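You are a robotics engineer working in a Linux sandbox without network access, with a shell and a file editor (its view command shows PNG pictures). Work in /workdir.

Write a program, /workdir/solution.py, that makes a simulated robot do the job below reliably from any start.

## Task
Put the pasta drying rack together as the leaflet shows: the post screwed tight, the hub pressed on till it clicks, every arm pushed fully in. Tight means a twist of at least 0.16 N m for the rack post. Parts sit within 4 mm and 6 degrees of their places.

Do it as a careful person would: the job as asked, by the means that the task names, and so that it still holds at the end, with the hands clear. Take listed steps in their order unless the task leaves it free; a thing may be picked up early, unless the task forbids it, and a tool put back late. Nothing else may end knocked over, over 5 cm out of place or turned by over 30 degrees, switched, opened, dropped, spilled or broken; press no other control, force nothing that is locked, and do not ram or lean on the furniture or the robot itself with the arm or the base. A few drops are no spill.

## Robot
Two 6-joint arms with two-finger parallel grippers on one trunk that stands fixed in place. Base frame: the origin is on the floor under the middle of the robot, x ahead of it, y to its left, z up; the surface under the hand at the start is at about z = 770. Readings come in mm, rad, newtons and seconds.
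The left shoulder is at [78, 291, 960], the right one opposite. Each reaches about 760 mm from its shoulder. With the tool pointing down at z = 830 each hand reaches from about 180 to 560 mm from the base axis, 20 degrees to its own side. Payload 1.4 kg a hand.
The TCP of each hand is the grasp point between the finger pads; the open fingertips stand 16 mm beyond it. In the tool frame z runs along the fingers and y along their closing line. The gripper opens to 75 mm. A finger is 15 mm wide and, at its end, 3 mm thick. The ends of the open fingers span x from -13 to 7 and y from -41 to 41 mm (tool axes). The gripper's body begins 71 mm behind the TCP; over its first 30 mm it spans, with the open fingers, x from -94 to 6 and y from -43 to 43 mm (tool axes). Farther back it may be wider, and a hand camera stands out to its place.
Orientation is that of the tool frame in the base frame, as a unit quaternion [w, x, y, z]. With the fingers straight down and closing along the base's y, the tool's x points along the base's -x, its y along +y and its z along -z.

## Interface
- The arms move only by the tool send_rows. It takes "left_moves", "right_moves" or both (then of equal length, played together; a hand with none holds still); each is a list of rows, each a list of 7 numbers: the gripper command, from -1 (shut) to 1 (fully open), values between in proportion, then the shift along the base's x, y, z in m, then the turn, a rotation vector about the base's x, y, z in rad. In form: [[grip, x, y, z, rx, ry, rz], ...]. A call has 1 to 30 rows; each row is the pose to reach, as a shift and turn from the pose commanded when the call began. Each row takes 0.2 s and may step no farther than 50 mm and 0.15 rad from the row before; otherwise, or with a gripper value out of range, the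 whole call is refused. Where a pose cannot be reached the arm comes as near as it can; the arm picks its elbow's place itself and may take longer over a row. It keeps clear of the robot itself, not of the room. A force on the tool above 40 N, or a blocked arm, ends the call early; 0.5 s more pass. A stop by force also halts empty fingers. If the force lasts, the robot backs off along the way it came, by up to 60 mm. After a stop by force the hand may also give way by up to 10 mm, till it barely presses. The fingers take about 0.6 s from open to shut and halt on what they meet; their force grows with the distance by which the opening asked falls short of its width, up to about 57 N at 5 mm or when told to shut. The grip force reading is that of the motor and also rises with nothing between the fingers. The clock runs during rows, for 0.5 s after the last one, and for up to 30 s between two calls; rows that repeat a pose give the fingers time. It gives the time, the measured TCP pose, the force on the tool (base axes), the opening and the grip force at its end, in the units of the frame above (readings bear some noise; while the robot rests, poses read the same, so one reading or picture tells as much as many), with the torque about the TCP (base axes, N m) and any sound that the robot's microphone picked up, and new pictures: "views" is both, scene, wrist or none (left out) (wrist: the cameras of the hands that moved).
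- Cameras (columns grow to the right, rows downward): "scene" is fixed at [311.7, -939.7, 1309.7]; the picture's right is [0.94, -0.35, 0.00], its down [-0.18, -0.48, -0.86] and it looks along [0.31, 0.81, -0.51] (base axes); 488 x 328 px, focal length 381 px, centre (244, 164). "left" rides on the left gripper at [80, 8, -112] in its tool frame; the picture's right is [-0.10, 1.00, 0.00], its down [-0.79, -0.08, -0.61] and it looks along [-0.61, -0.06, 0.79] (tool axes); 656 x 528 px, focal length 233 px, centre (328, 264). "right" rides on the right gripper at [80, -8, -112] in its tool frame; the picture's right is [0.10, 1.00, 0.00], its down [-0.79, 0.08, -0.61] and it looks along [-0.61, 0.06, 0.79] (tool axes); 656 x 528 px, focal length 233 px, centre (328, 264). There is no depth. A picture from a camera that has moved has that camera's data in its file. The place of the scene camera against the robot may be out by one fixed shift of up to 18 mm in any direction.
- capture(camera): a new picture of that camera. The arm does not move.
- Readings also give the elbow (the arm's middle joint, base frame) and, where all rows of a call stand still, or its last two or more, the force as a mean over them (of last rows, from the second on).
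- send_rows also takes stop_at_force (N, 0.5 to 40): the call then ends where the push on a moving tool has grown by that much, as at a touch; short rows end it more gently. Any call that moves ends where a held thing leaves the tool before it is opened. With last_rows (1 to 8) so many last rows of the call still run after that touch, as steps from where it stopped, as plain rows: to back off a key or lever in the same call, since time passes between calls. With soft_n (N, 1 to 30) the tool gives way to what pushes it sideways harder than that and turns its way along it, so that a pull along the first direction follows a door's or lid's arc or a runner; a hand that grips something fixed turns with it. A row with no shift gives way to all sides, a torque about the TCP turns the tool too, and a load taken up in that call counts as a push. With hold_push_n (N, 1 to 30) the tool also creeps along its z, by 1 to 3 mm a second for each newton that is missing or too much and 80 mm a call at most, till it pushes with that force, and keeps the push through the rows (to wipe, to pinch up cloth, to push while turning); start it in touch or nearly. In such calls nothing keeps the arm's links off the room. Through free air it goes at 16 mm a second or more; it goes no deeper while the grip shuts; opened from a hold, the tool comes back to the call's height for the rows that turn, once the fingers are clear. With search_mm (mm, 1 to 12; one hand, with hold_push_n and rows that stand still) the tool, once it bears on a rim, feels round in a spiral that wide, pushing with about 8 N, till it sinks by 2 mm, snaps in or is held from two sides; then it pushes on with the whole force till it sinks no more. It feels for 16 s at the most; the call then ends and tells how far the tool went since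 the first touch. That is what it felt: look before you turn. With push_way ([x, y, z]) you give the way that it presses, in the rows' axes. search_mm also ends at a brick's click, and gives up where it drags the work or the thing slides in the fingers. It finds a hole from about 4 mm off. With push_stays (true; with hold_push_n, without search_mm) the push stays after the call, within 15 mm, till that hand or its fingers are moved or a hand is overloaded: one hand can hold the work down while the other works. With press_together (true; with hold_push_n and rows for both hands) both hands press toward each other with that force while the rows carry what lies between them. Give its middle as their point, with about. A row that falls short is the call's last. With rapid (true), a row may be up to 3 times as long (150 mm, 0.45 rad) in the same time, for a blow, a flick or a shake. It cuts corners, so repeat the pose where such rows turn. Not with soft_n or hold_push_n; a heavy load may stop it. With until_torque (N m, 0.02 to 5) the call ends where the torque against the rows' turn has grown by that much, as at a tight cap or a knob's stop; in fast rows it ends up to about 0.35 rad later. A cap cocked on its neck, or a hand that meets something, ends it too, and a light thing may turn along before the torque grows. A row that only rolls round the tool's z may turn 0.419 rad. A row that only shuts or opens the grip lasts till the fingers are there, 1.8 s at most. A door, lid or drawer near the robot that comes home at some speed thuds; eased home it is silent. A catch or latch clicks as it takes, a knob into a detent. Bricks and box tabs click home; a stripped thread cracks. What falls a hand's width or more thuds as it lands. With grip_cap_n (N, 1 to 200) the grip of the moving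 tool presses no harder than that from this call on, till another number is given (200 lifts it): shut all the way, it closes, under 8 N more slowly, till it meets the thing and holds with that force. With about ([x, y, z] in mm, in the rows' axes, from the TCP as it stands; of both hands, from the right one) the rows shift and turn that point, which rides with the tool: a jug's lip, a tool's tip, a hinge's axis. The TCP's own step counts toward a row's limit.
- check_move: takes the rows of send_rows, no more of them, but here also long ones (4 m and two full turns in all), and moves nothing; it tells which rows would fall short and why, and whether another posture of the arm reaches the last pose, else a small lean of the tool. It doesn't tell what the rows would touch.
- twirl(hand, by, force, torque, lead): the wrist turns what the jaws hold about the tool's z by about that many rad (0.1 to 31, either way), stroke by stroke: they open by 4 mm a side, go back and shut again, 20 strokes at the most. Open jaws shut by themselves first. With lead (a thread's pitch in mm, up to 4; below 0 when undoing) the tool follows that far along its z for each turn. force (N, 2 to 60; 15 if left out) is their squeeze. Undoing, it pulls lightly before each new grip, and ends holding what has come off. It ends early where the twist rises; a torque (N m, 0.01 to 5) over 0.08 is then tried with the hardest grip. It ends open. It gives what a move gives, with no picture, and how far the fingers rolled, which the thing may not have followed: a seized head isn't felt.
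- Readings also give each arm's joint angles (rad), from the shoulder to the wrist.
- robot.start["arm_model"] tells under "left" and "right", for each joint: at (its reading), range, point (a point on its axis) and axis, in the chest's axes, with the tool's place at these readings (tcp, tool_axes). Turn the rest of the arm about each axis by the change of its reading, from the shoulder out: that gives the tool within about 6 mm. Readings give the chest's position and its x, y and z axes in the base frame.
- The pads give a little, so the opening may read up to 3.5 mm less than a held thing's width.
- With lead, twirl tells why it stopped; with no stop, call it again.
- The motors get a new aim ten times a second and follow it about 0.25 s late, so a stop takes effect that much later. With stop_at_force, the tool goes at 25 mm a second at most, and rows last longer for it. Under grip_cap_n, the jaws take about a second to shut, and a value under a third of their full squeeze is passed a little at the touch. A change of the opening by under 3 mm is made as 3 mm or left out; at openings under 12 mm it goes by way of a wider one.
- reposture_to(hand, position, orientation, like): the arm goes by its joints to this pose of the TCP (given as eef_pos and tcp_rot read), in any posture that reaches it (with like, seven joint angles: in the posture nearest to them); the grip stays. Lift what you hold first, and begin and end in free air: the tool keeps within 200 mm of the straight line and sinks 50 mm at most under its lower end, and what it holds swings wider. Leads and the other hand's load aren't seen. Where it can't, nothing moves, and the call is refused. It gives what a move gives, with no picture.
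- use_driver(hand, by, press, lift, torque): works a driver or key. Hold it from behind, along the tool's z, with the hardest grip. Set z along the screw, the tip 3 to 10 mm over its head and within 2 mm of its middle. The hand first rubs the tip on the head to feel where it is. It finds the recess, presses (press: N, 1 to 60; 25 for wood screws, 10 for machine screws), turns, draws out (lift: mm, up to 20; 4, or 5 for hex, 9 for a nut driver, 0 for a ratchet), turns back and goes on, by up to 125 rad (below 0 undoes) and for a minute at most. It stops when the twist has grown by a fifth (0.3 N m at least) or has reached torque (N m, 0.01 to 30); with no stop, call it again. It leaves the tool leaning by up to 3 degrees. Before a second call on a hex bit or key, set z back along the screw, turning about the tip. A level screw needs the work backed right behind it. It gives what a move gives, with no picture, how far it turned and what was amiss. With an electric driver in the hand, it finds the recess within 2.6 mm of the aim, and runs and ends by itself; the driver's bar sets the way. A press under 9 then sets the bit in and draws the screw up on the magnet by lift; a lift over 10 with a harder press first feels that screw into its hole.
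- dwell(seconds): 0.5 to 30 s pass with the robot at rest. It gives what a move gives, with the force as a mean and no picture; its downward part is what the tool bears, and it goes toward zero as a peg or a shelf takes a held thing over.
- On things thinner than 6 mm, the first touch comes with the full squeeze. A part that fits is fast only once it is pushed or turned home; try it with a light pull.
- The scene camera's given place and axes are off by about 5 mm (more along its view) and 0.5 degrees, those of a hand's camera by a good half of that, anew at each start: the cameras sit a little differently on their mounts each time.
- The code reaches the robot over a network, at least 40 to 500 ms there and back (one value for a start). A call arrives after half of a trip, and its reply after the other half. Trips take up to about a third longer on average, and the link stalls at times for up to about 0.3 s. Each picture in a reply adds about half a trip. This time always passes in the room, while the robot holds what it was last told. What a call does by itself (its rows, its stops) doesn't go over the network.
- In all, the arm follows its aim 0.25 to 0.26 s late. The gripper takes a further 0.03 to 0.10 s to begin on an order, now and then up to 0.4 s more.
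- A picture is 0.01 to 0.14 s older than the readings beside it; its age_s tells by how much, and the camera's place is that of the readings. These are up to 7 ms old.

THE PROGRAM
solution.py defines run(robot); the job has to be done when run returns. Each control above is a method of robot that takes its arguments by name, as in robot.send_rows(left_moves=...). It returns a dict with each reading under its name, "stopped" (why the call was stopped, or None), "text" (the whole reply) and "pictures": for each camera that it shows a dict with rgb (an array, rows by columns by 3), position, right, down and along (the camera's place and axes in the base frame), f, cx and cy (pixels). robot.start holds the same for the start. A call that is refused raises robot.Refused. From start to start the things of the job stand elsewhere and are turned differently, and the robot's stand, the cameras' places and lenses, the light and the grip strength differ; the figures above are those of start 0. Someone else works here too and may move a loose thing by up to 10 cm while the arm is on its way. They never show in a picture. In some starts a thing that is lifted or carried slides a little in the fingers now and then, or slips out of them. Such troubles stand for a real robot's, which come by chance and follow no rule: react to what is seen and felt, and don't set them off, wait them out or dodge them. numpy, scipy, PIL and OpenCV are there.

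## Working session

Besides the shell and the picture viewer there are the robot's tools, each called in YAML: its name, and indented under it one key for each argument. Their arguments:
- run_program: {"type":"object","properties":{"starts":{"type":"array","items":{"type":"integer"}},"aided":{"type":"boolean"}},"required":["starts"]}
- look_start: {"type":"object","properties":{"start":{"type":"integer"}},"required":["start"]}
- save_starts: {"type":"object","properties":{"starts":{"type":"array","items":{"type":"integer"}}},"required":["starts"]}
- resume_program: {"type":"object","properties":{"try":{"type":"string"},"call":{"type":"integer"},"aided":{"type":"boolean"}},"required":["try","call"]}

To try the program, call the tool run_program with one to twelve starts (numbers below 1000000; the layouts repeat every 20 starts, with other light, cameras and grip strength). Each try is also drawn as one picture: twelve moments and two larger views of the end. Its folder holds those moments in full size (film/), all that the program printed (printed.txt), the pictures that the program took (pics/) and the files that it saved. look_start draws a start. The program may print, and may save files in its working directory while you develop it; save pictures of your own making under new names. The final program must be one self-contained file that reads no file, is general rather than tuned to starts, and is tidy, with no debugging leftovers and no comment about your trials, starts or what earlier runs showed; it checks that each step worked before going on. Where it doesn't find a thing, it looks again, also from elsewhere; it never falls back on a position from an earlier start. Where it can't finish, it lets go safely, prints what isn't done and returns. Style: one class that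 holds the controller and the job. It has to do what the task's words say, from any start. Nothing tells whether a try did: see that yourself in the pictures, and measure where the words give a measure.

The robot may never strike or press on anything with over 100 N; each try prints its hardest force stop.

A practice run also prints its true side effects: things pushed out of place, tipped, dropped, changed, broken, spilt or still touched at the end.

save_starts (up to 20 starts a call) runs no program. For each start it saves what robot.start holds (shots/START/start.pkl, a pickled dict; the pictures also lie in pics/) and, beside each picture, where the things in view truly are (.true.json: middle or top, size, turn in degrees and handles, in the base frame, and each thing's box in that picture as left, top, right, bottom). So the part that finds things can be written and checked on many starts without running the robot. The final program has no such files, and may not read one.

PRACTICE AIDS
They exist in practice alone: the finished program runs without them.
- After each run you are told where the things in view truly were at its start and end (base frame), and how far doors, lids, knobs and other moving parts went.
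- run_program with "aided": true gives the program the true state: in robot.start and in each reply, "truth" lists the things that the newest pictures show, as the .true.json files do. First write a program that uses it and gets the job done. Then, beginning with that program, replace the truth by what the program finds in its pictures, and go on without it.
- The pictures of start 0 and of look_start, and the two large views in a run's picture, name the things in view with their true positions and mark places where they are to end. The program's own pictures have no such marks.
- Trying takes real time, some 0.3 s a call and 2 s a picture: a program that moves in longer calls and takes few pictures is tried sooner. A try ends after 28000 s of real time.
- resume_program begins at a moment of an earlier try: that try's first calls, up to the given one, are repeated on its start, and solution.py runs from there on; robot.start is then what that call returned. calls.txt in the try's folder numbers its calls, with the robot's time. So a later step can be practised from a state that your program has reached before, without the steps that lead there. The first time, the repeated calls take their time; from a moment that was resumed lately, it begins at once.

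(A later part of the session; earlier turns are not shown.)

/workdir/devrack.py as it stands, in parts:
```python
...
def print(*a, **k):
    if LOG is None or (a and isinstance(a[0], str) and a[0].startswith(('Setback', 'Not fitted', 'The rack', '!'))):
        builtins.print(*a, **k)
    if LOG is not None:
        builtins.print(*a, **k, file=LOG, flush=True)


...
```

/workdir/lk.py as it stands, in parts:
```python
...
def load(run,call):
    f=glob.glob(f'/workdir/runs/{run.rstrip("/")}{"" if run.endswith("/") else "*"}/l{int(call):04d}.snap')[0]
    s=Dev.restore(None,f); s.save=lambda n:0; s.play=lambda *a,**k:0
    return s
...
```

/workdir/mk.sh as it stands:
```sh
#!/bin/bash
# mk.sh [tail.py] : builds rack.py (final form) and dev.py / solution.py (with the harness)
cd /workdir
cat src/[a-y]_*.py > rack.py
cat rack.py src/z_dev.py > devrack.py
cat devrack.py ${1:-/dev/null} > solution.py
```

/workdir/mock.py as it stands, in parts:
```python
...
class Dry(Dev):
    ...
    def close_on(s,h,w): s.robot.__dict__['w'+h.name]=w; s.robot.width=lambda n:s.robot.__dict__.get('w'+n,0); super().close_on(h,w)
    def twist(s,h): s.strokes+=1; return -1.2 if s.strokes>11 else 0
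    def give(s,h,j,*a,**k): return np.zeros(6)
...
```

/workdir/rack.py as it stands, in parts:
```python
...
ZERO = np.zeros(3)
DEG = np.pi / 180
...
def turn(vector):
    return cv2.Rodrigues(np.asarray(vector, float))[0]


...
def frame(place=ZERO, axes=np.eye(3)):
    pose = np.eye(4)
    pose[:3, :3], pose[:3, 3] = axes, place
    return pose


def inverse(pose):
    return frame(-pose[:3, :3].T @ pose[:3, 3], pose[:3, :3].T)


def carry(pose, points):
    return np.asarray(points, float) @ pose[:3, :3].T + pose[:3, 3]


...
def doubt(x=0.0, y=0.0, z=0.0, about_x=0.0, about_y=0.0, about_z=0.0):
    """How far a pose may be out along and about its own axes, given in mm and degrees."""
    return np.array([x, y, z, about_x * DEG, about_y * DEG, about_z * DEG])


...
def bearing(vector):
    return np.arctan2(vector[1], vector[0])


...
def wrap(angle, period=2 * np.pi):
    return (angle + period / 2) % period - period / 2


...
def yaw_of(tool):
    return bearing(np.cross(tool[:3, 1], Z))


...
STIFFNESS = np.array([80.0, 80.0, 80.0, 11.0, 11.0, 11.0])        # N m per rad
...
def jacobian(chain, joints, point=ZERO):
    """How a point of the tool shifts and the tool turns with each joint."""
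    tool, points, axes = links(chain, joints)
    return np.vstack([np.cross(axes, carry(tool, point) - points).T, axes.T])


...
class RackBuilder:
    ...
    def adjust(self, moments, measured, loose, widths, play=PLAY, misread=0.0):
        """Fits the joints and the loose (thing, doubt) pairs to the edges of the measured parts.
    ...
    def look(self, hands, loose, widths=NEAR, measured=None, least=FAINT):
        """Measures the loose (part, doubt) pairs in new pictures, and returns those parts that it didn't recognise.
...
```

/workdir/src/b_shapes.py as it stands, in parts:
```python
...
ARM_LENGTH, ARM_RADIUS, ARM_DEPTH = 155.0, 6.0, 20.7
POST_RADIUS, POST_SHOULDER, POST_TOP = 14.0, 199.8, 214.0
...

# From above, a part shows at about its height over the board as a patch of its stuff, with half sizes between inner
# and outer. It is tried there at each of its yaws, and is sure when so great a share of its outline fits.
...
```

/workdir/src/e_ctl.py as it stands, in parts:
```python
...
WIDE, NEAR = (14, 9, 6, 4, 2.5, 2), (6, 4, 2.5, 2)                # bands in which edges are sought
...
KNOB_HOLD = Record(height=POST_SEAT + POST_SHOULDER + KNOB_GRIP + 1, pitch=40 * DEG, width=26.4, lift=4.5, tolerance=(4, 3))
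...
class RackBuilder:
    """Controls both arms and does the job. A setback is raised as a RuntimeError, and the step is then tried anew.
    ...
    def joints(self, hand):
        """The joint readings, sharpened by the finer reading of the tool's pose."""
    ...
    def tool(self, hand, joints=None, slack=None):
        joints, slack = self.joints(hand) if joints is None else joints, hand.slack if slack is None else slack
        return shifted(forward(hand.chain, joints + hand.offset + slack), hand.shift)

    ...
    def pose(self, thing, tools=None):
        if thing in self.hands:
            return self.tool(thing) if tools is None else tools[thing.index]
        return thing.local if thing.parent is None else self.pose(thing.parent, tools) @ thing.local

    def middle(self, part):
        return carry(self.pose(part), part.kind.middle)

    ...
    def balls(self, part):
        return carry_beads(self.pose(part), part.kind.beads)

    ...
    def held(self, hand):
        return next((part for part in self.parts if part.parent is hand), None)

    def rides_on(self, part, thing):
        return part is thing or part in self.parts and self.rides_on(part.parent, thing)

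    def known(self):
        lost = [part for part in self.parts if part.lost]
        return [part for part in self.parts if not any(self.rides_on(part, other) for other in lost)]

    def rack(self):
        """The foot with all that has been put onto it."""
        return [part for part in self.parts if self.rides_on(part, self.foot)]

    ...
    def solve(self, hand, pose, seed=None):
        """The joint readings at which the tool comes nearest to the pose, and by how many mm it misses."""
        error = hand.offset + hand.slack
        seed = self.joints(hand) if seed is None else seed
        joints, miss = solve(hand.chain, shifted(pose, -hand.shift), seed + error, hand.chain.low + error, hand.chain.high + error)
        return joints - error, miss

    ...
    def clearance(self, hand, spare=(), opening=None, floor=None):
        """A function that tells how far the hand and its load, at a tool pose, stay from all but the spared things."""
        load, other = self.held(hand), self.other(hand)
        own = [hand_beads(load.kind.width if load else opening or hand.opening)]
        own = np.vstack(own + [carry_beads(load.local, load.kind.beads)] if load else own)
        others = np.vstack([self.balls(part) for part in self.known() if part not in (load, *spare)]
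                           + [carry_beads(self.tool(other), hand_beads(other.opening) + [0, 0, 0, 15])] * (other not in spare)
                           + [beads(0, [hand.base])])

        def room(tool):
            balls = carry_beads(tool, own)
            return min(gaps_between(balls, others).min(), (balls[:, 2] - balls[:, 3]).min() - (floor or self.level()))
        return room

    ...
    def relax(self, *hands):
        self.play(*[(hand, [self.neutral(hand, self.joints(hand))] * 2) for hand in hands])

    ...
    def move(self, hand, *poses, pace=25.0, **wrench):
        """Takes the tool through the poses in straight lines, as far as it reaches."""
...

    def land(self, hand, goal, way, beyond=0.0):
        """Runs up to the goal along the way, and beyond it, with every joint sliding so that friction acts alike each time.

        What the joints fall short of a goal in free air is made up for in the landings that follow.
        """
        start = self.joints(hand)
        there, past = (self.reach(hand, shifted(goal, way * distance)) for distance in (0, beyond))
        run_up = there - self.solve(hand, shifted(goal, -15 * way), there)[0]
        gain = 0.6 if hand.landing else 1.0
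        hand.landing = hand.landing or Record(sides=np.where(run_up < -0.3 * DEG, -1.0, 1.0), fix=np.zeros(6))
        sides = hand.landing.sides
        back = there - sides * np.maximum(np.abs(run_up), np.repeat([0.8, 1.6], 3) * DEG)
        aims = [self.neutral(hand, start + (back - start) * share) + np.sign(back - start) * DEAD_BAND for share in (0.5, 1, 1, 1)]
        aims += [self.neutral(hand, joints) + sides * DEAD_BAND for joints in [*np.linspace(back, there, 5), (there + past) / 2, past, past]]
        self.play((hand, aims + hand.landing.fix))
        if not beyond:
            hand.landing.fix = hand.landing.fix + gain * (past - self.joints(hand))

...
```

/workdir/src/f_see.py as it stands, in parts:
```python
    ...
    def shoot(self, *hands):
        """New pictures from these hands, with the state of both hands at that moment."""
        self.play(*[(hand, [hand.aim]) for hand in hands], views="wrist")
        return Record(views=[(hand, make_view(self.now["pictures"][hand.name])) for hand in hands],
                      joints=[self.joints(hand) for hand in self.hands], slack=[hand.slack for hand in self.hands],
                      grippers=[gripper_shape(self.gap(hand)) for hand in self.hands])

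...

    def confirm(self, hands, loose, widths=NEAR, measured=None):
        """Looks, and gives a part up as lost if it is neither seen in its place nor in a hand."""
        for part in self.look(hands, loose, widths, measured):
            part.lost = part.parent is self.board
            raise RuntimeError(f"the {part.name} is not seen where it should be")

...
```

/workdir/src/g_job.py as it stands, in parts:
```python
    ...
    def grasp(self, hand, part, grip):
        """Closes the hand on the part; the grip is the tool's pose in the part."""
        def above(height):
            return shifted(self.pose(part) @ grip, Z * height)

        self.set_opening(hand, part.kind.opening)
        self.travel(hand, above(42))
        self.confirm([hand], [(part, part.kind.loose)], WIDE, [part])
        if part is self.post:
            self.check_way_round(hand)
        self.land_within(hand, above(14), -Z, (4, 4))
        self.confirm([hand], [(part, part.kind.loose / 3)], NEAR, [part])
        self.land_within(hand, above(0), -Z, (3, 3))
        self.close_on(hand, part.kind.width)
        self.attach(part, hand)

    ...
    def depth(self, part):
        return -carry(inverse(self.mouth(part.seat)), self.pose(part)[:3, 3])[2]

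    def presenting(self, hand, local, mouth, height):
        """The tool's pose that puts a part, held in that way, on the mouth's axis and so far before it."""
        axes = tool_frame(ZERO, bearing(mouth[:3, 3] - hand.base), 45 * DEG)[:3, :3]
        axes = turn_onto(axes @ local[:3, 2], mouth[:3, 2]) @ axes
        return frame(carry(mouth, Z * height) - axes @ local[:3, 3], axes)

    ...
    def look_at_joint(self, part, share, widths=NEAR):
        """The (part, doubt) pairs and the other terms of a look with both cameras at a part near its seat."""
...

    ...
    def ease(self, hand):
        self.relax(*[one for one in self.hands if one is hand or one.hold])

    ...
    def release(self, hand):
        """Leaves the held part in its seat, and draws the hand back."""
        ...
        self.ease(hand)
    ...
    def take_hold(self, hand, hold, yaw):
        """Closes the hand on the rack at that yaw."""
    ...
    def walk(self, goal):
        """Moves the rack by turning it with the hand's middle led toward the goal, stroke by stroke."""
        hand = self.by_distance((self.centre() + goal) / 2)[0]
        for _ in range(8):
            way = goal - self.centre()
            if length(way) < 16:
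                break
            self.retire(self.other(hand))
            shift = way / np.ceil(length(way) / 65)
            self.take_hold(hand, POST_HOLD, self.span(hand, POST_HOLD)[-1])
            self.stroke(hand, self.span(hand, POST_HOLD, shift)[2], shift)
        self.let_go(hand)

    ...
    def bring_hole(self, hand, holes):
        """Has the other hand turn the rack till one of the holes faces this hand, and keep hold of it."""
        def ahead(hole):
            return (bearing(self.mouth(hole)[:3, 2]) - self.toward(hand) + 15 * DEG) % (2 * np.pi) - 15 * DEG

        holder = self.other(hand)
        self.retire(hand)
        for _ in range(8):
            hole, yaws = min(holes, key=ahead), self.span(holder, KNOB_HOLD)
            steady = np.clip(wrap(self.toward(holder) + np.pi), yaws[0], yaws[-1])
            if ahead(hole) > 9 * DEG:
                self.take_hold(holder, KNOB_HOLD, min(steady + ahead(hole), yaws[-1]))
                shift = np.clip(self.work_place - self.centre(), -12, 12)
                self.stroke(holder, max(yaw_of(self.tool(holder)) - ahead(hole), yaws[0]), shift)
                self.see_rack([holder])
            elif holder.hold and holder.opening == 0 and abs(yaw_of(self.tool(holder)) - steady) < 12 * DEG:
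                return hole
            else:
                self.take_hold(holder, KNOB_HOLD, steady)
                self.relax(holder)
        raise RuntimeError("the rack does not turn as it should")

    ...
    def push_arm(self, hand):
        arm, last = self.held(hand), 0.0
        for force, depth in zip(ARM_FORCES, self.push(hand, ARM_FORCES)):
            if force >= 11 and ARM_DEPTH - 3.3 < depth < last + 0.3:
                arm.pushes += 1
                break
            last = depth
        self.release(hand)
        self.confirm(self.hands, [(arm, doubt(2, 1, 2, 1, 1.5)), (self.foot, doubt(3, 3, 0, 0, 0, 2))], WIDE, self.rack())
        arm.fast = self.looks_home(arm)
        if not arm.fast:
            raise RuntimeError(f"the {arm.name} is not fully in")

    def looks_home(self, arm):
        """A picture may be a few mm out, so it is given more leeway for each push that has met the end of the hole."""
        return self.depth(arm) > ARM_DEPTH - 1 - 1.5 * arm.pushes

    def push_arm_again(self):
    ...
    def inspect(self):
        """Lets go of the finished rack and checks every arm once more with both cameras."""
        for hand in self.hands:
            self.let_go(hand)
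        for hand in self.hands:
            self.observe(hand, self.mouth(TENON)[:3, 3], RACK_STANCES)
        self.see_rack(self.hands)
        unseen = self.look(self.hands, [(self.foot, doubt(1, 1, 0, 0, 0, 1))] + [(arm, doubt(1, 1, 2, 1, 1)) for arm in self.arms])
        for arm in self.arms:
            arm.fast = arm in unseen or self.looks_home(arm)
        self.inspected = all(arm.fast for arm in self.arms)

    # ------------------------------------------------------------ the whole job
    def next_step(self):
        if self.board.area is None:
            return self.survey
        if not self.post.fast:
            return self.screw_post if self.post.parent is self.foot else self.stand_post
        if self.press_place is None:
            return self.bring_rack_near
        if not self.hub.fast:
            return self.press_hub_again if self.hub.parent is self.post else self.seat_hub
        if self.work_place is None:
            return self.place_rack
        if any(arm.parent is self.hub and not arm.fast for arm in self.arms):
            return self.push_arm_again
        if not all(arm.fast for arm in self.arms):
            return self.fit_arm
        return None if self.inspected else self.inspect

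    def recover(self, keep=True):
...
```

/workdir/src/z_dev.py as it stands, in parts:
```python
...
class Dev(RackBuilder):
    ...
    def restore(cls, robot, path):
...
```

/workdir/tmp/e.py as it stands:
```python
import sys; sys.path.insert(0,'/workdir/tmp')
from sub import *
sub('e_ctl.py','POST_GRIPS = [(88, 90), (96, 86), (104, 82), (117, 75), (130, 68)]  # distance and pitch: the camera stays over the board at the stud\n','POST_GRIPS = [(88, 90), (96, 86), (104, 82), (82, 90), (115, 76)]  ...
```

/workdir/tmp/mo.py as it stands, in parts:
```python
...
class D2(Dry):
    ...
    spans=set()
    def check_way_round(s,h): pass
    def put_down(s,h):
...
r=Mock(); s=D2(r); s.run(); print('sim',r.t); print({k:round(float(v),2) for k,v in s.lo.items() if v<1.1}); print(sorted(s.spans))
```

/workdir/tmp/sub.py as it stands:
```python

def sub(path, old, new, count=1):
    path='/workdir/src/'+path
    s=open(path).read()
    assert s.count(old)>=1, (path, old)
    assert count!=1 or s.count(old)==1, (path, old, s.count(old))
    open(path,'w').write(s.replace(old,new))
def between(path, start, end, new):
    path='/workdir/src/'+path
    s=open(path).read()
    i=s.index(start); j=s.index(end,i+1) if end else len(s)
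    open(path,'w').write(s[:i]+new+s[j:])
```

```bash
cd /workdir && cat tmp/slips.py; cat > tmp/alias.py <<'E'
import sys,glob,re; sys.path.insert(0,'/workdir')
from lk import *
for run in sorted(glob.glob(f'runs/{sys.argv[1]}*'))[int(sys.argv[2])::2]:
    L=open(run+'/log.txt').read().split('\n'); out=[]
    for a,b in zip(L,L[1:]):
        if 'stroke ' in a and ' look ' in b and 'LOST' not in b:
            n=int(b.split(']')[0].split('[')[1]); s=load(run[5:]+'/',n)
            if not s.hub.fast or s.work_place is None: continue
            hands,loose,widths,measured=s.spec; h=hands[0]
            yaw0=bearing(s.foot.local[:3,0]); RackBuilder.look(s,hands,loose,widths,measured); m=s.seen; local=s.foot.local
            slip=wrap(bearing(local[:3,0])-yaw0)/DEG
            q=s.joints(h); F=np.linalg.solve(jacobian(h.chain,q+h.offset).T,s.strained*DEG*STIFFNESS)*[1000,1000,1000,1,1,1]
            sc=[]
            for k in (0,1,-1):
                s.foot.local=local@frame(ZERO,turn(Z*k*np.pi/4)); r=RackBuilder.adjust(s,[m],s.rack(),[(s.foot,doubt(2,2,0,0,0,2))],NEAR); sc.append(2*r.matched.sum()-r.shown.sum())
            out.append(f'{h.name[0]}{sum(a.fast for a in s.arms)} slip{slip:.0f} Fz{F[2]:.0f} T{F[5]:.1f} d{sc[0]-sc[1]:.0f},{sc[0]-sc[2]:.0f}')
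    print(run[9:],' | '.join(out),flush=True)
E
export OMP_NUM_THREADS=1; python3 tmp/alias.py 037 0 > tmp/o1.txt & python3 tmp/alias.py 037 1 > tmp/o2.txt; wait; cat tmp/o1.txt tmp/o2.txt
```

```text
import re,sys,glob
for f in sorted(g for a in sys.argv[1:] for g in glob.glob(f'runs/{a}*/printed.txt')+glob.glob(f'runs/{a}*/log.txt')):
    out=[]
    for l in open(f):
        m=re.match(r'\s+\[(\d+)\] look (\w+) x(\d+)\s+(post|hub|arm \d):([\d.]+) e(\d+)/(\d+) \[([^\]]+)\](?: AT \[([^\]]+)\])?',l)
        if m:
            d=[float(x) for x in m[8].split()]
            z=float(m[9].split()[2]) if m[9] else None
            if z is not None and z<-15: continue
            if max(abs(x) for x in d[:3])>(3 if z is not None else 9) or max(abs(x) for x in d[3:])>3.5: out.append(f'{m[1]} {m[2]} {m[4]} {d}')
        if 'thud' in l or 'left the' in l: out.append(l.strip()[:60])
    if out: print(f[5:17],' | '.join(out[:5]))
start41 r1 slip2 Fz7 T-1.5 d86,29 | r2 slip0 Fz7 T-1.1 d82,100 | r3 slip12 Fz5 T-0.6 d179,179 | r3 slip3 Fz-4 T0.3 d197,188 | l4 slip1 Fz-0 T0.3 d336,318 | l5 slip1 Fz-3 T1.2 d242,261 | l6 slip1 Fz13 T-2.4 d251,275 | l6 slip-0 Fz0 T0.5 d208,219 | l7 slip18 Fz21 T-4.1 d146,162 | l7 slip4 Fz11 T-0.2 d208,199
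start43 r0 slip14 Fz-6 T0.3 d-2,-3 | r0 slip-1 Fz-6 T0.3 d4,-0 | r1 slip1 Fz-1 T0.5 d83,37 | r2 slip-0 Fz2 T-0.0 d139,124 | r3 slip14 Fz4 T-0.2 d179,142 | r3 slip3 Fz-5 T0.4 d179,193 | l4 slip5 Fz10 T-0.7 d318,312 | l5 slip-0 Fz0 T0.3 d185,208 | l5 slip4 Fz2 T0.3 d243,249 | l6 slip17 Fz-2 T0.5 d142,99 | l6 slip5 Fz21 T-2.4 d235,180 | l7 slip-0 Fz10 T-1.5 d73,122 | l7 slip5 Fz2 T0.3 d119,104
start45 r0 slip0 Fz-4 T0.4 d2,-2 | r1 slip8 Fz4 T-0.4 d106,43 | r2 slip1 Fz1 T0.1 d134,125 | r3 slip7 Fz1 T0.2 d240,189 | l4 slip7 Fz18 T-2.1 d341,293 | l5 slip6 Fz69 T-15.2 d204,231 | l5 slip6 Fz12 T-0.5 d269,286 | l6 slip1 Fz77 T-16.6 d196,234 | l6 slip-0 Fz12 T-0.5 d226,227 | l7 slip1 Fz32 T-6.2 d119,191 | l7 slip8 Fz14 T-0.5 d196,179
start47 r1 slip0 Fz4 T-0.3 d98,12 | r2 slip4 Fz3 T-0.1 d62,67 | r3 slip-0 Fz7 T-0.7 d184,126 | l4 slip0 Fz5 T-0.1 d315,296 | l5 slip0 Fz-18 T4.7 d270,219 | l6 slip4 Fz-24 T6.3 d272,203 | l7 slip1 Fz-1 T0.5 d73,100 | l7 slip5 Fz2 T0.2 d183,106
start49 
start51 r0 slip1 Fz-1 T0.3 d-1,-3 | r1 slip1 Fz6 T-0.6 d85,8 | r2 slip11 Fz9 T-1.1 d110,125 | r2 slip-0 Fz2 T0.4 d118,164 | r3 slip2 Fz6 T-0.5 d227,175 | l4 slip0 Fz2 T0.1 d315,316 | l5 slip1 Fz6 T-1.0 d266,241 | l6 slip2 Fz9 T-1.5 d279,275 | l6 slip0 Fz4 T-0.0 d264,243 | l7 slip1 Fz15 T-2.8 d205,254
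start42 r0 slip-1 Fz-1 T0.4 d2,2 | r1 slip14 Fz5 T-0.6 d96,39 | r1 slip2 Fz-4 T0.3 d40,10 | r2 slip4 Fz5 T-0.6 d82,56 | r3 slip11 Fz4 T-0.4 d226,182 | r3 slip4 Fz2 T0.4 d179,188 | l4 slip12 Fz-4 T0.8 d296,318 | l4 slip0 Fz0 T0.4 d318,308 | l5 slip1 Fz12 T-2.1 d200,215 | l5 slip6 Fz11 T-0.3 d264,250 | l6 slip0 Fz6 T-0.8 d152,135 | l6 slip0 Fz3 T0.3 d213,132 | l7 slip1 Fz4 T-0.5 d105,200 | l7 slip6 Fz1 T0.3 d101,125
start44 r0 slip-0 Fz-2 T0.4 d-1,-5 | r1 slip1 Fz7 T-0.9 d103,24 | r2 slip1 Fz5 T-0.6 d130,71 | r3 slip3 Fz6 T-0.9 d219,184 | l4 slip1 Fz10 T-0.6 d364,350 | l5 slip1 Fz11 T-2.1 d269,285 | l5 slip1 Fz4 T0.1 d232,232 | l6 slip0 Fz2 T-0.1 d67,157 | l6 slip0 Fz2 T0.1 d217,154 | l7 slip1 Fz16 T-2.7 d45,142 | l7 slip5 Fz3 T0.2 d31,82
start46 r0 slip0 Fz1 T0.2 d-5,0 | r1 slip1 Fz0 T0.3 d95,16 | r2 slip5 Fz1 T0.2 d114,95 | r3 slip13 Fz6 T-0.7 d154,128 | r3 slip3 Fz-3 T0.2 d239,237 | l4 slip16 Fz-6 T1.0 d316,325 | l4 slip6 Fz0 T0.3 d351,340 | l5 slip11 Fz-11 T2.5 d214,217 | l5 slip7 Fz-5 T0.7 d258,320 | l6 slip2 Fz-15 T3.8 d178,213 | l6 slip0 Fz-8 T0.9 d235,261 | l7 slip0 Fz8 T-0.7 d88,81
start48 r1 slip3 Fz4 T-0.3 d75,9 | r2 slip8 Fz-1 T0.3 d98,114 | r3 slip12 Fz6 T-0.8 d170,167 | r3 slip7 Fz0 T0.4 d221,184 | l4 slip5 Fz8 T-0.5 d303,303 | l5 slip1 Fz13 T-2.7 d146,278 | l5 slip8 Fz-1 T0.5 d185,171 | l6 slip6 Fz24 T-4.9 d148,77 | l6 slip1 Fz6 T-0.1 d302,213 | l7 slip2 Fz9 T-1.7 d48,146
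start50 r1 slip4 Fz7 T-1.0 d104,21 | r2 slip1 Fz6 T-1.1 d67,77 | r3 slip1 Fz6 T-0.6 d192,171 | l4 slip10 Fz7 T-0.2 d323,310 | l5 slip4 Fz0 T0.1 d207,202 | l5 slip6 Fz0 T0.4 d324,271 | l6 slip0 Fz8 T-0.9 d238,201 | l6 slip0 Fz5 T0.1 d275,264 | l7 slip2 Fz24 T-4.4 d170,245 | l7 slip5 Fz1 T0.3 d174,215
start52 r1 slip10 Fz2 T-0.2 d85,28 | r1 slip3 Fz0 T0.5 d31,11 | r2 slip3 Fz1 T0.3 d20,31 | r3 slip2 Fz6 T-0.7 d186,194 | l4 slip1 Fz6 T-0.0 d340,344 | l5 slip1 Fz14 T-2.5 d328,300 | l5 slip5 Fz-2 T0.6 d203,230 | l6 slip0 Fz16 T-3.0 d195,204 | l6 slip0 Fz10 T-0.2 d253,287 | l7 slip1 Fz18 T-3.7 d193,280
```

```bash
cd /workdir && python3 - <<'E'
import sys; sys.path.insert(0,'/workdir/tmp')
from sub import *
between('f_see.py','    def check_way_round(','    def confirm(','''    def is_mistaken(self, hand, part, changes, amount, widths):
        """Whether a new picture fits the part clearly better after one of the changes of its pose. If so, that one is made."""
        moment, local, fits = self.shoot(hand), part.local, []
        family = [other for other in self.parts if self.rides_on(other, part)]
        for change in changes + [np.eye(4)]:
            part.local = local @ change
            fits.append(self.adjust([moment], family, [(part, amount)], widths))
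        *scores, present = (np.sum(2 * result.matched - result.shown) for result in fits)
        mistaken = max(scores) > present + max(5, 0.03 * fits[-1].shown.sum())
        if mistaken:
            fits[np.argmax(scores)].accept()
        return mistaken

''')
sub('g_job.py','''        if part is self.post:
            self.check_way_round(hand)
''','''        if part is self.post and self.is_mistaken(hand, part, [END_FOR_END], part.kind.loose, WIDE):
            raise RuntimeError("the post lies the other way round")
''')
sub('b_shapes.py','''# From above, a part shows''','''# Changes that are easily missed: the post's tenon is small from afar, and the hub looks alike at every eighth of a turn.
END_FOR_END = frame(Z * POST_SHOULDER, turn(X * np.pi))
EIGHTHS = [frame(ZERO, turn(Z * k * np.pi / 4)) for k in (1, -1, 2, -2, 3, -3, 4)]

# From above, a part shows''')
sub('g_job.py','''            elif holder.hold and holder.opening == 0 and abs(yaw_of(self.tool(holder)) - steady) < 12 * DEG:
                return hole
            else:
                self.take_hold(holder, KNOB_HOLD, steady)
                self.relax(holder)
''','''            elif not holder.hold or holder.opening > 0 or abs(yaw_of(self.tool(holder)) - steady) > 12 * DEG:
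                self.take_hold(holder, KNOB_HOLD, steady)
                self.relax(holder)
            elif not self.is_mistaken(holder, self.foot, EIGHTHS, doubt(2, 2, 0, 0, 0, 2), NEAR):
                return hole
''')
sub('g_job.py','''        for _ in range(8):
            hole, yaws = min(holes, key=ahead)''','''        for _ in range(12):
            hole, yaws = min(holes, key=ahead)''')
sub('g_job.py','''            last = depth
        self.release(hand)
''','''            last = depth
        self.straighten(hand)
        self.release(hand)
''')
sub('g_job.py','''            raise RuntimeError(f"the {arm.name} is not fully in")

    def looks_home(self, arm):
        """A picture may be a few mm out, so it is given more leeway for each push that has met the end of the hole."""
        return self.depth(arm) > ARM_DEPTH - 1 - 1.5 * arm.pushes
''','''            raise RuntimeError(f"the {arm.name} is not straight and fully in")

    def straighten(self, hand):
        """An arm has play in its hole, and stays askew if the hand leaves it so."""
        arm = self.held(hand)
        for _ in range(3):
            self.ease(hand)
            self.confirm(*self.look_at_joint(arm, 0.4))
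            if self.skew(arm) < 1.2:
                return
            mouth = self.mouth(arm.seat)
            self.move(hand, self.presenting(hand, arm.local, mouth, -self.depth(arm)), force=-3 * mouth[:3, 2])

    def skew(self, arm):
        """How far the arm's middle lies to one side of its hole's axis."""
        return abs(carry(inverse(self.mouth(arm.seat)), self.middle(arm))[1])

    def looks_home(self, arm):
        """A picture may be a few mm out, so it is given more leeway for each push that has met the end of the hole."""
        return self.depth(arm) > ARM_DEPTH - 1 - 1.5 * arm.pushes and self.skew(arm) < 1.4 + 0.5 * arm.pushes
''')
sub('e_ctl.py','''        """A function that tells how far the hand and its load, at a tool pose, stay from all but the spared things."""
''','''        """A function that tells how far the hand and its load, at a tool pose, stay from all but the spared things.

        A rack that is lost from sight is taken to stand near where it was.
        """
''')
sub('e_ctl.py','''        others = np.vstack([self.balls(part) for part in self.known() if part not in (load, *spare)]
''','''        unsure = self.rack() if self.foot.lost and self.foot.local is not None else []
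        others = np.vstack([self.balls(part) + [0, 0, 0, 30 * (part in unsure)] for part in self.known() + unsure if part not in (load, *spare)]
''')
sub('z_dev.py','''    def land(self, hand, goal, way, beyond=0.0):''','''    def is_mistaken(self, hand, part, *a):
        del self.fits[:]
        out = super().is_mistaken(hand, part, *a)
        print(('!' if out else '') + f'  [{self.n}] mistaken {part.name} {out}', [round(float(np.sum(2 * r.matched - r.shown))) for r, _ in self.fits])
        return out

    def looks_home(self, arm):
        print(f'  [{self.n}] home? {arm.name} depth {self.depth(arm):.1f} skew {self.skew(arm):.1f} pushes {arm.pushes}')
        return super().looks_home(arm)

    def land(self, hand, goal, way, beyond=0.0):''')
E
sed -i 's/    def check_way_round(s,h): pass//' tmp/mo.py; sed -i 's/    def twist(s,h): s.strokes/    def is_mistaken(s,*a): return False\n    def twist(s,h): s.strokes/' mock.py
./mk.sh tmp/t_full.py; python3 mock.py | grep -v "^  \[" | tail -8
cat > tmp/t_r.py <<'E'
SNAP='/workdir/runs/037_start46/c0584_fit_arm.snap'
def run(robot):
    s = Dev.restore(robot, SNAP)
    s.run()
E
./mk.sh tmp/t_r.py
```

```text
== fit_arm call 287 t 614.6 rack [489 -52 779]
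== fit_arm call 329 t 689.5 rack [489 -52 779]
== fit_arm call 371 t 765.7 rack [489 -52 779]
== fit_arm call 415 t 845.1 rack [489 -52 779]
== fit_arm call 459 t 924.7 rack [489 -52 779]
== inspect call 503 t 1004.3 rack [489 -52 779]
The rack is put together.
sim 1021.4500000000024 pics 155 calls 511 cpu 11.161453008651733
```

```bash
cd /workdir && python3 - <<'E'
import sys; sys.path.insert(0,'/workdir/tmp')
from sub import *
sub('g_job.py','''        self.inspected = all(arm.fast for arm in self.arms)
''','''        if not all(arm.fast for arm in self.arms):
            raise RuntimeError("an arm is not straight and fully in")
        self.inspected = True
''')
E
./mk.sh tmp/t_r.py
```

```text
(no output)
```

resume_program:
  try: "037_start46"
  call: 584

```text
start 46: the program ran to its end; ended at 4218 s after 1440 calls; force stops 0; side effects: none; picture: runs/041_start46/film.png
truly, at the start (base frame, mm): rack arm middle [520.0, 109.0, 793.0], turned -90.0 degrees; rack arm middle [520.0, -391.0, 793.0], turned -90.0 degrees; rack arm middle [520.0, 154.0, 793.0], turned -90.0 degrees; rack arm middle [520.0, -436.0, 793.0], turned -90.0 degrees; rack arm middle [520.0, 199.0, 793.0], turned -90.0 degrees; rack arm middle [520.0, -481.0, 793.0], turned -90.0 degrees; rack arm middle [520.0, 244.0, 793.0], turned -90.0 degrees; rack arm middle [520.0, -526.0, 793.0], turned -90.0 degrees; rack post middle [553.0, -327.0, 801.0], turned -90.0 degrees; rack hub middle [510.0, 32.0, 806.0], turned -90.0 degrees; tea towel middle [514.0, 450.0, 771.0], its own corners [[719.0, 292.0, 771.0], [721.0, 593.0, 771.0], [318.0, 602.0, 771.0], [316.0, 300.0, 771.0]], 100% lying open
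truly, at the end (base frame, mm): rack arm middle [549.0, -127.0, 1010.0], turned 48.0 degrees; rack arm middle [575.0, -59.0, 1010.0], turned 93.0 degrees; rack arm middle [546.0, 9.0, 1010.0], turned 138.0 degrees; rack arm middle [477.0, 36.0, 1010.0], turned -177.0 degrees; rack arm middle [410.0, 6.0, 1010.0], turned -132.0 degrees; rack arm middle [384.0, -63.0, 1010.0], turned -88.0 degrees; rack arm middle [413.0, -130.0, 1010.0], turned -42.0 degrees; rack arm middle [482.0, -157.0, 1010.0], turned 3.0 degrees; rack post middle [479.0, -61.0, 907.0], turned -165.0 degrees; rack hub middle [479.0, -61.0, 1027.0], turned 180.0 degrees; tea towel middle [514.0, 450.0, 771.0], its own corners [[719.0, 292.0, 771.0], [721.0, 593.0, 771.0], [318.0, 602.0, 771.0], [316.0, 300.0, 771.0]], 100% lying open; green work board middle [569.0, -138.0, 783.0], turned -90.0 degrees; pasta rack foot middle [479.0, -61.0, 796.0], turned 171.0 degrees
gain:1638', 'bring_hole:1581'] call 1945
Setback: the rack does not turn as it should.
== push_arm_again call 1948 t 4062.2 rack [481.76 -60.03 779.64]
  [1951] look l x14  foot:0.15 e0/14 [-0.9 -0.9 0 0 0 0.2] slack [0.2] 
  [1954] look l x14  foot:0.02 e0/13 [-1.9 -1.4 0 0 0 0.1] slack [0.5] 
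  [1955] land l [1.4 0.7 -4.8]
  [1956] land l [-1.5 -0.3 -0.6]
!  [1959] mistaken foot True [281, 258, 335, 245, 354, 340, 298, 226]
  [1962] look l x1  foot:0.13 e1/1 [-0.3 1.6 0 0 0 0.1] slack [0.3] 
  [1965] stroke l -0->-80 got -83 twist -0.27 shift [4 9] moved [0 0] at [484 -60]
  [1966] look l x1  foot:0.05 e0/1 [3.1 -2.5 0 0 0 4.4] slack [0.7] 
  [1969] look l x9  foot:0.21 e0/1 [-3.1 1 0 0 0 44.8] slack [0.3] 
  [1972] stroke l -0->-80 got -82 twist -0.32 shift [4 7] moved [2 -2] at [487 -60]
  [1973] look l x1  foot:0.03 e0/0 [4.6 -0.4 0 0 0 3.3] slack [0.7] 
  [1976] look l x14  foot:0.09 e0/0 [-5.5 0 0 0 0 0.5] slack [0.3] 
  [1979] stroke l -17->-50 got -53 twist -0.49 shift [1 9] moved [-1 1] at [487 -60]
  [1980] look l x14  foot:0.03 e0/0 [5.4 1.5 0 0 0 13] slack [0.4] 
  [1983] look l x14  foot:0.01 e0/0 [-1.4 0.6 0 0 0 0.1] slack [0.3] 
  [1984] land l [0 -0.4 -3.8]
  [1985] land l [1.4 1.1 -0.5]
  [1988] stroke l -38->-48 got -51 twist -0.52 shift [4 4] moved [1 -1] at [486 -57]
  [1989] look l x14  foot:0.02 e0/0 [0.6 0 0 0 0 8.7] slack [0.4] 
!  [1990] mistaken foot True [262, 213, 324, 230, 307, 303, 257, 183]
  [1993] look l x1  foot:0.17 e0/0 [-0.3 1.5 0 0 0 -0.5] slack [0.3] 
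  [1996] stroke l 0->-80 got -82 twist -0.47 shift [4 4] moved [1 -4] at [485 -60]
  [1997] look l x1  foot:0.10 e0/0 [3.3 0.4 0 0 0 5.9] slack [0.7] 
  [2000] look l x14  foot:0.01 e0/0 [-1.4 -0.1 0 0 0 0.5] slack [0.3] 
  [2001] land l [1.2 1.1 -3.7]
  [2002] land l [-2.7 -0.5 -3]
  [2005] stroke l -29->-48 got -50 twist -0.27 shift [5 7] moved [0 0] at [485 -58]
  [2006] look l x14  foot:0.02 e0/0 [2.2 1.4 0 0 0 2.1] slack [0.7] 
!  [2007] mistaken foot True [281, 296, 382, 259, 359, 375, 307, 156]
  [2010] look l x1  foot:0.09 e0/0 [-1.5 0.6 0 0 0 0.1] slack [0.3] 
  [2013] stroke l -0->-80 got -82 twist -0.34 shift [4 5] moved [-2 -7] at [483 -64]
  [2014] look l x1  foot:0.00 e0/0 [3 -0.5 0 0 0 1.1] slack [0.6] 
  [2017] look l x14  foot:0.02 e0/13 [-2.5 -2.2 0 0 0 0.2] slack [0.5] 
  [2018] land l [0.1 1.4 -4.8]
  [2019] land l [0.6 -0.7 0.2]
    ['push_arm_again:1638', 'bring_hole:1581'] call 2021
Setback: the rack does not turn as it should.
Not fitted: arm 1.
```

```bash
cd /workdir && grep -n "^==\|home?\|Setback\|mistaken" runs/041_start46/printed.txt | head -30 | cut -c1-160; sed -n 1,50p runs/041_start46/printed.txt | cut -c1-220
```

```text
1:== fit_arm call 584 t 1250.6 rack [485.21 -59.3 779.64]
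8:  [601] mistaken foot False [32, 123, 154, 113, 127, 79, 89, 260]
24:  [638] home? arm 8 depth 21.2 skew 0.7 pushes 0
25:== inspect call 638 t 1344.6 rack [480.95 -57.83 779.64]
28:  [644] home? arm 1 depth 20.3 skew 2.4 pushes 1
29:  [644] home? arm 2 depth 21.0 skew 0.7 pushes 1
30:  [644] home? arm 3 depth 20.5 skew 0.5 pushes 1
31:  [644] home? arm 4 depth 20.6 skew 0.1 pushes 1
32:  [644] home? arm 5 depth 20.9 skew 0.9 pushes 1
33:  [644] home? arm 6 depth 20.6 skew 0.3 pushes 1
34:  [644] home? arm 7 depth 19.7 skew 0.8 pushes 1
35:  [644] home? arm 8 depth 19.9 skew 0.7 pushes 0
37:Setback: an arm is not straight and fully in.
38:== push_arm_again call 648 t 1367.8 rack [481.85 -58.36 779.64]
55:!  [683] mistaken foot True [274, 268, 382, 247, 359, 361, 333, 146]
62:!  [698] mistaken foot True [254, 251, 343, 237, 337, 326, 313, 183]
69:!  [713] mistaken foot True [292, 242, 377, 261, 361, 390, 296, 191]
74:Setback: the rack does not turn as it should.
75:== push_arm_again call 723 t 1521.2 rack [482.66 -59.6 779.64]
88:!  [750] mistaken foot True [244, 215, 341, 222, 324, 337, 295, 182]
97:!  [767] mistaken foot True [286, 248, 362, 260, 353, 369, 316, 179]
116:Setback: stopped in row 4 (left hand): the held thing left the tool; the commanded pose is now the measured one.
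117:== push_arm_again call 807 t 1696.9 rack [483.95 -56.65 779.64]
140:!  [856] mistaken foot True [237, 218, 341, 267, 325, 339, 288, 160]
147:!  [871] mistaken foot True [250, 205, 342, 264, 313, 344, 297, 193]
155:Setback: the rack does not turn as it should.
156:== push_arm_again call 888 t 1864.9 rack [482.01 -56.94 779.64]
165:!  [907] mistaken foot True [273, 260, 350, 247, 339, 347, 301, 148]
174:!  [924] mistaken foot True [276, 247, 348, 222, 340, 355, 320, 217]
188:!  [954] mistaken foot True [274, 256, 344, 249, 361, 349, 301, 135]
== fit_arm call 584 t 1250.6 rack [485.21 -59.3 779.64]
  [587] look l x4  foot:0.17 e18/32 [2.3 0.7 0 0 0 -7.1] slack [0.4] 
  [590] look l x1  foot:0.13 e5/6 [-1.6 -0.3 0 0 0 -0.3] slack [0.2] 
  [593] stroke l -1->-67 got -69 twist -0.44 shift [4 6] moved [0 2] at [485 -56]
  [594] look l x1  foot:0.08 e0/3 [-3.5 0 0 0 0 0.5] slack [0.5] 
  [597] look l x1  foot:0.01 e0/7 [2 -1.8 0 0 0 -0.2] slack [0.2] 
  [598] land l [1.9 -0.9 -2.3]
  [601] mistaken foot False [32, 123, 154, 113, 127, 79, 89, 260]
  [604] look r x1  arm 8:0.10 e1/15 [-1.4 -0.3 4 0.1 -0.6 0] slack [0.3] 
  [605] land r [-1.3 1.4 -5.4]
  [606] land r [0.4 -0.7 0.7]
  [607] look r x1  arm 8:0.03 e2/16 [-0.1 -0.2 -0.4 0.1 -0.1 0] slack [0.2] 
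  [608] land r [-0.3 0.1 1.1]
  [611] look r x1  arm 8:0.83 e12/12 [0.1 -0.3 0.5 0.1 -0.2 0] slack [0.0] 
  [613] look lr x1  arm 8:0.37 e10/16 [0.3 -0.1 -0.1 0 -0.1 0] AT [13.1 0.8 27.9] tilt [-1.7 -0.2] foot:0.15 e34/112 [-0.4 -2.2 0 0 0 0] slack [0.3, 0.4] 
  [614] land r [-0.6 0.3 -11.6]
  [615] land r [-1.5 -0.2 0.8]
  [616] look lr x1  arm 8:0.33 e12/13 [-0.2 0.1 -0.1 0.1 0.1 0] AT [-1.8 0.2 6.5] tilt [0.1 -0.3] foot:0.16 e29/129 [0.1 0.1 0 0 0 0.1] slack [0.3, 0.4] 
  [617] land r [-0.9 -0.2 1]
  [622] push 3:1.2 6:1.2 8.5:1.0 10:1.0 12:12.2
  [632] push 10:14.7 10:15.6 10:16.3 11:17.3 11:18.0 12:18.9 12:19.7 13:20.2 13:20.8 13:21.1
  [634] look lr x2  arm 8:0.28 e11/14 [1.3 0 0.3 -0.1 -4.9 0] AT [0.5 -1.1 -20] tilt [-3.8 0.5] foot:0.17 e11/94 [0 1.1 0 0 0 0.2] slack [0.4, 0.4] 
  [638] look lr x5  arm 8:0.02 e2/12 [7.6 0.1 -1.8 0.7 6.5 0] AT [-0.4 -0.3 -21.2] tilt [2.6 -0.2] foot:0.20 e11/101 [-0.5 -0.9 0 0 0 -0.3] slack [0.4, 0.4] 
  [638] home? arm 8 depth 21.2 skew 0.7 pushes 0
== inspect call 638 t 1344.6 rack [480.95 -57.83 779.64]
  [643] look lr x1  foot:0.35 e58/122 [-0.2 0.6 0 0 0 0.2] slack [0.4, 0.4] 
  [644] look lr x49  foot:0.30 e49/125 [1.3 -0.5 0 0 0 -0.3] arm 1:0.08 e0/6 [0.7 -0.5 0.7 -0.1 0.7 0] AT [-0.6 -1.9 -20.3] tilt [3.1 -0.3] arm 2:0.42 e6/8 [-0.3 -0.4 -0.2 -0.4 0.2 0] AT [-1.1 -1.2 -21] tilt [2.6 0.4] sl
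  [644] home? arm 1 depth 20.3 skew 2.4 pushes 1
  [644] home? arm 2 depth 21.0 skew 0.7 pushes 1
  [644] home? arm 3 depth 20.5 skew 0.5 pushes 1
  [644] home? arm 4 depth 20.6 skew 0.1 pushes 1
  [644] home? arm 5 depth 20.9 skew 0.9 pushes 1
  [644] home? arm 6 depth 20.6 skew 0.3 pushes 1
  [644] home? arm 7 depth 19.7 skew 0.8 pushes 1
  [644] home? arm 8 depth 19.9 skew 0.7 pushes 0
    ['inspect:1653'] call 644
Setback: an arm is not straight and fully in.
== push_arm_again call 648 t 1367.8 rack [481.85 -58.36 779.64]
  [651] look l x1  foot:0.11 e12/14 [1.3 1.7 0 0 0 0.2] slack [0.2] 
  [654] look l x1  foot:0.10 e0/9 [-1.3 -0.2 0 0 0 0] slack [0.2] 
  [655] land l [-1.2 1 -6.3]
  [656] land l [1.1 -1.2 7.8]
  [657] land l [0.7 0.4 -6.2]
  [660] stroke l -0->-80 got -83 twist -0.17 shift [6 5] moved [-2 -9] at [481 -66]
  [661] look l x3  foot:0.03 e0/3 [-4.2 -3 0 0 0 14.4] slack [0.6] 
  [664] look l x1  foot:0.14 e5/6 [3.2 3.7 0 0 0 -0.1] slack [0.4] 
  [667] stroke l -1->-81 got -83 twist -0.27 shift [6 12] moved [3 4] at [486 -61]
  [668] look l x1  foot:0.09 e0/0 [4 -2.5 0 0 0 0.7] slack [0.6] 
  [671] look l x14  foot:0.02 e1/5 [-1.4 1.8 0 0 0 -0.2] slack [0.3] 
  [674] stroke l -1->-75 got -77 twist -0.34 shift [6 8] moved [0 -1] at [484 -61]
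```

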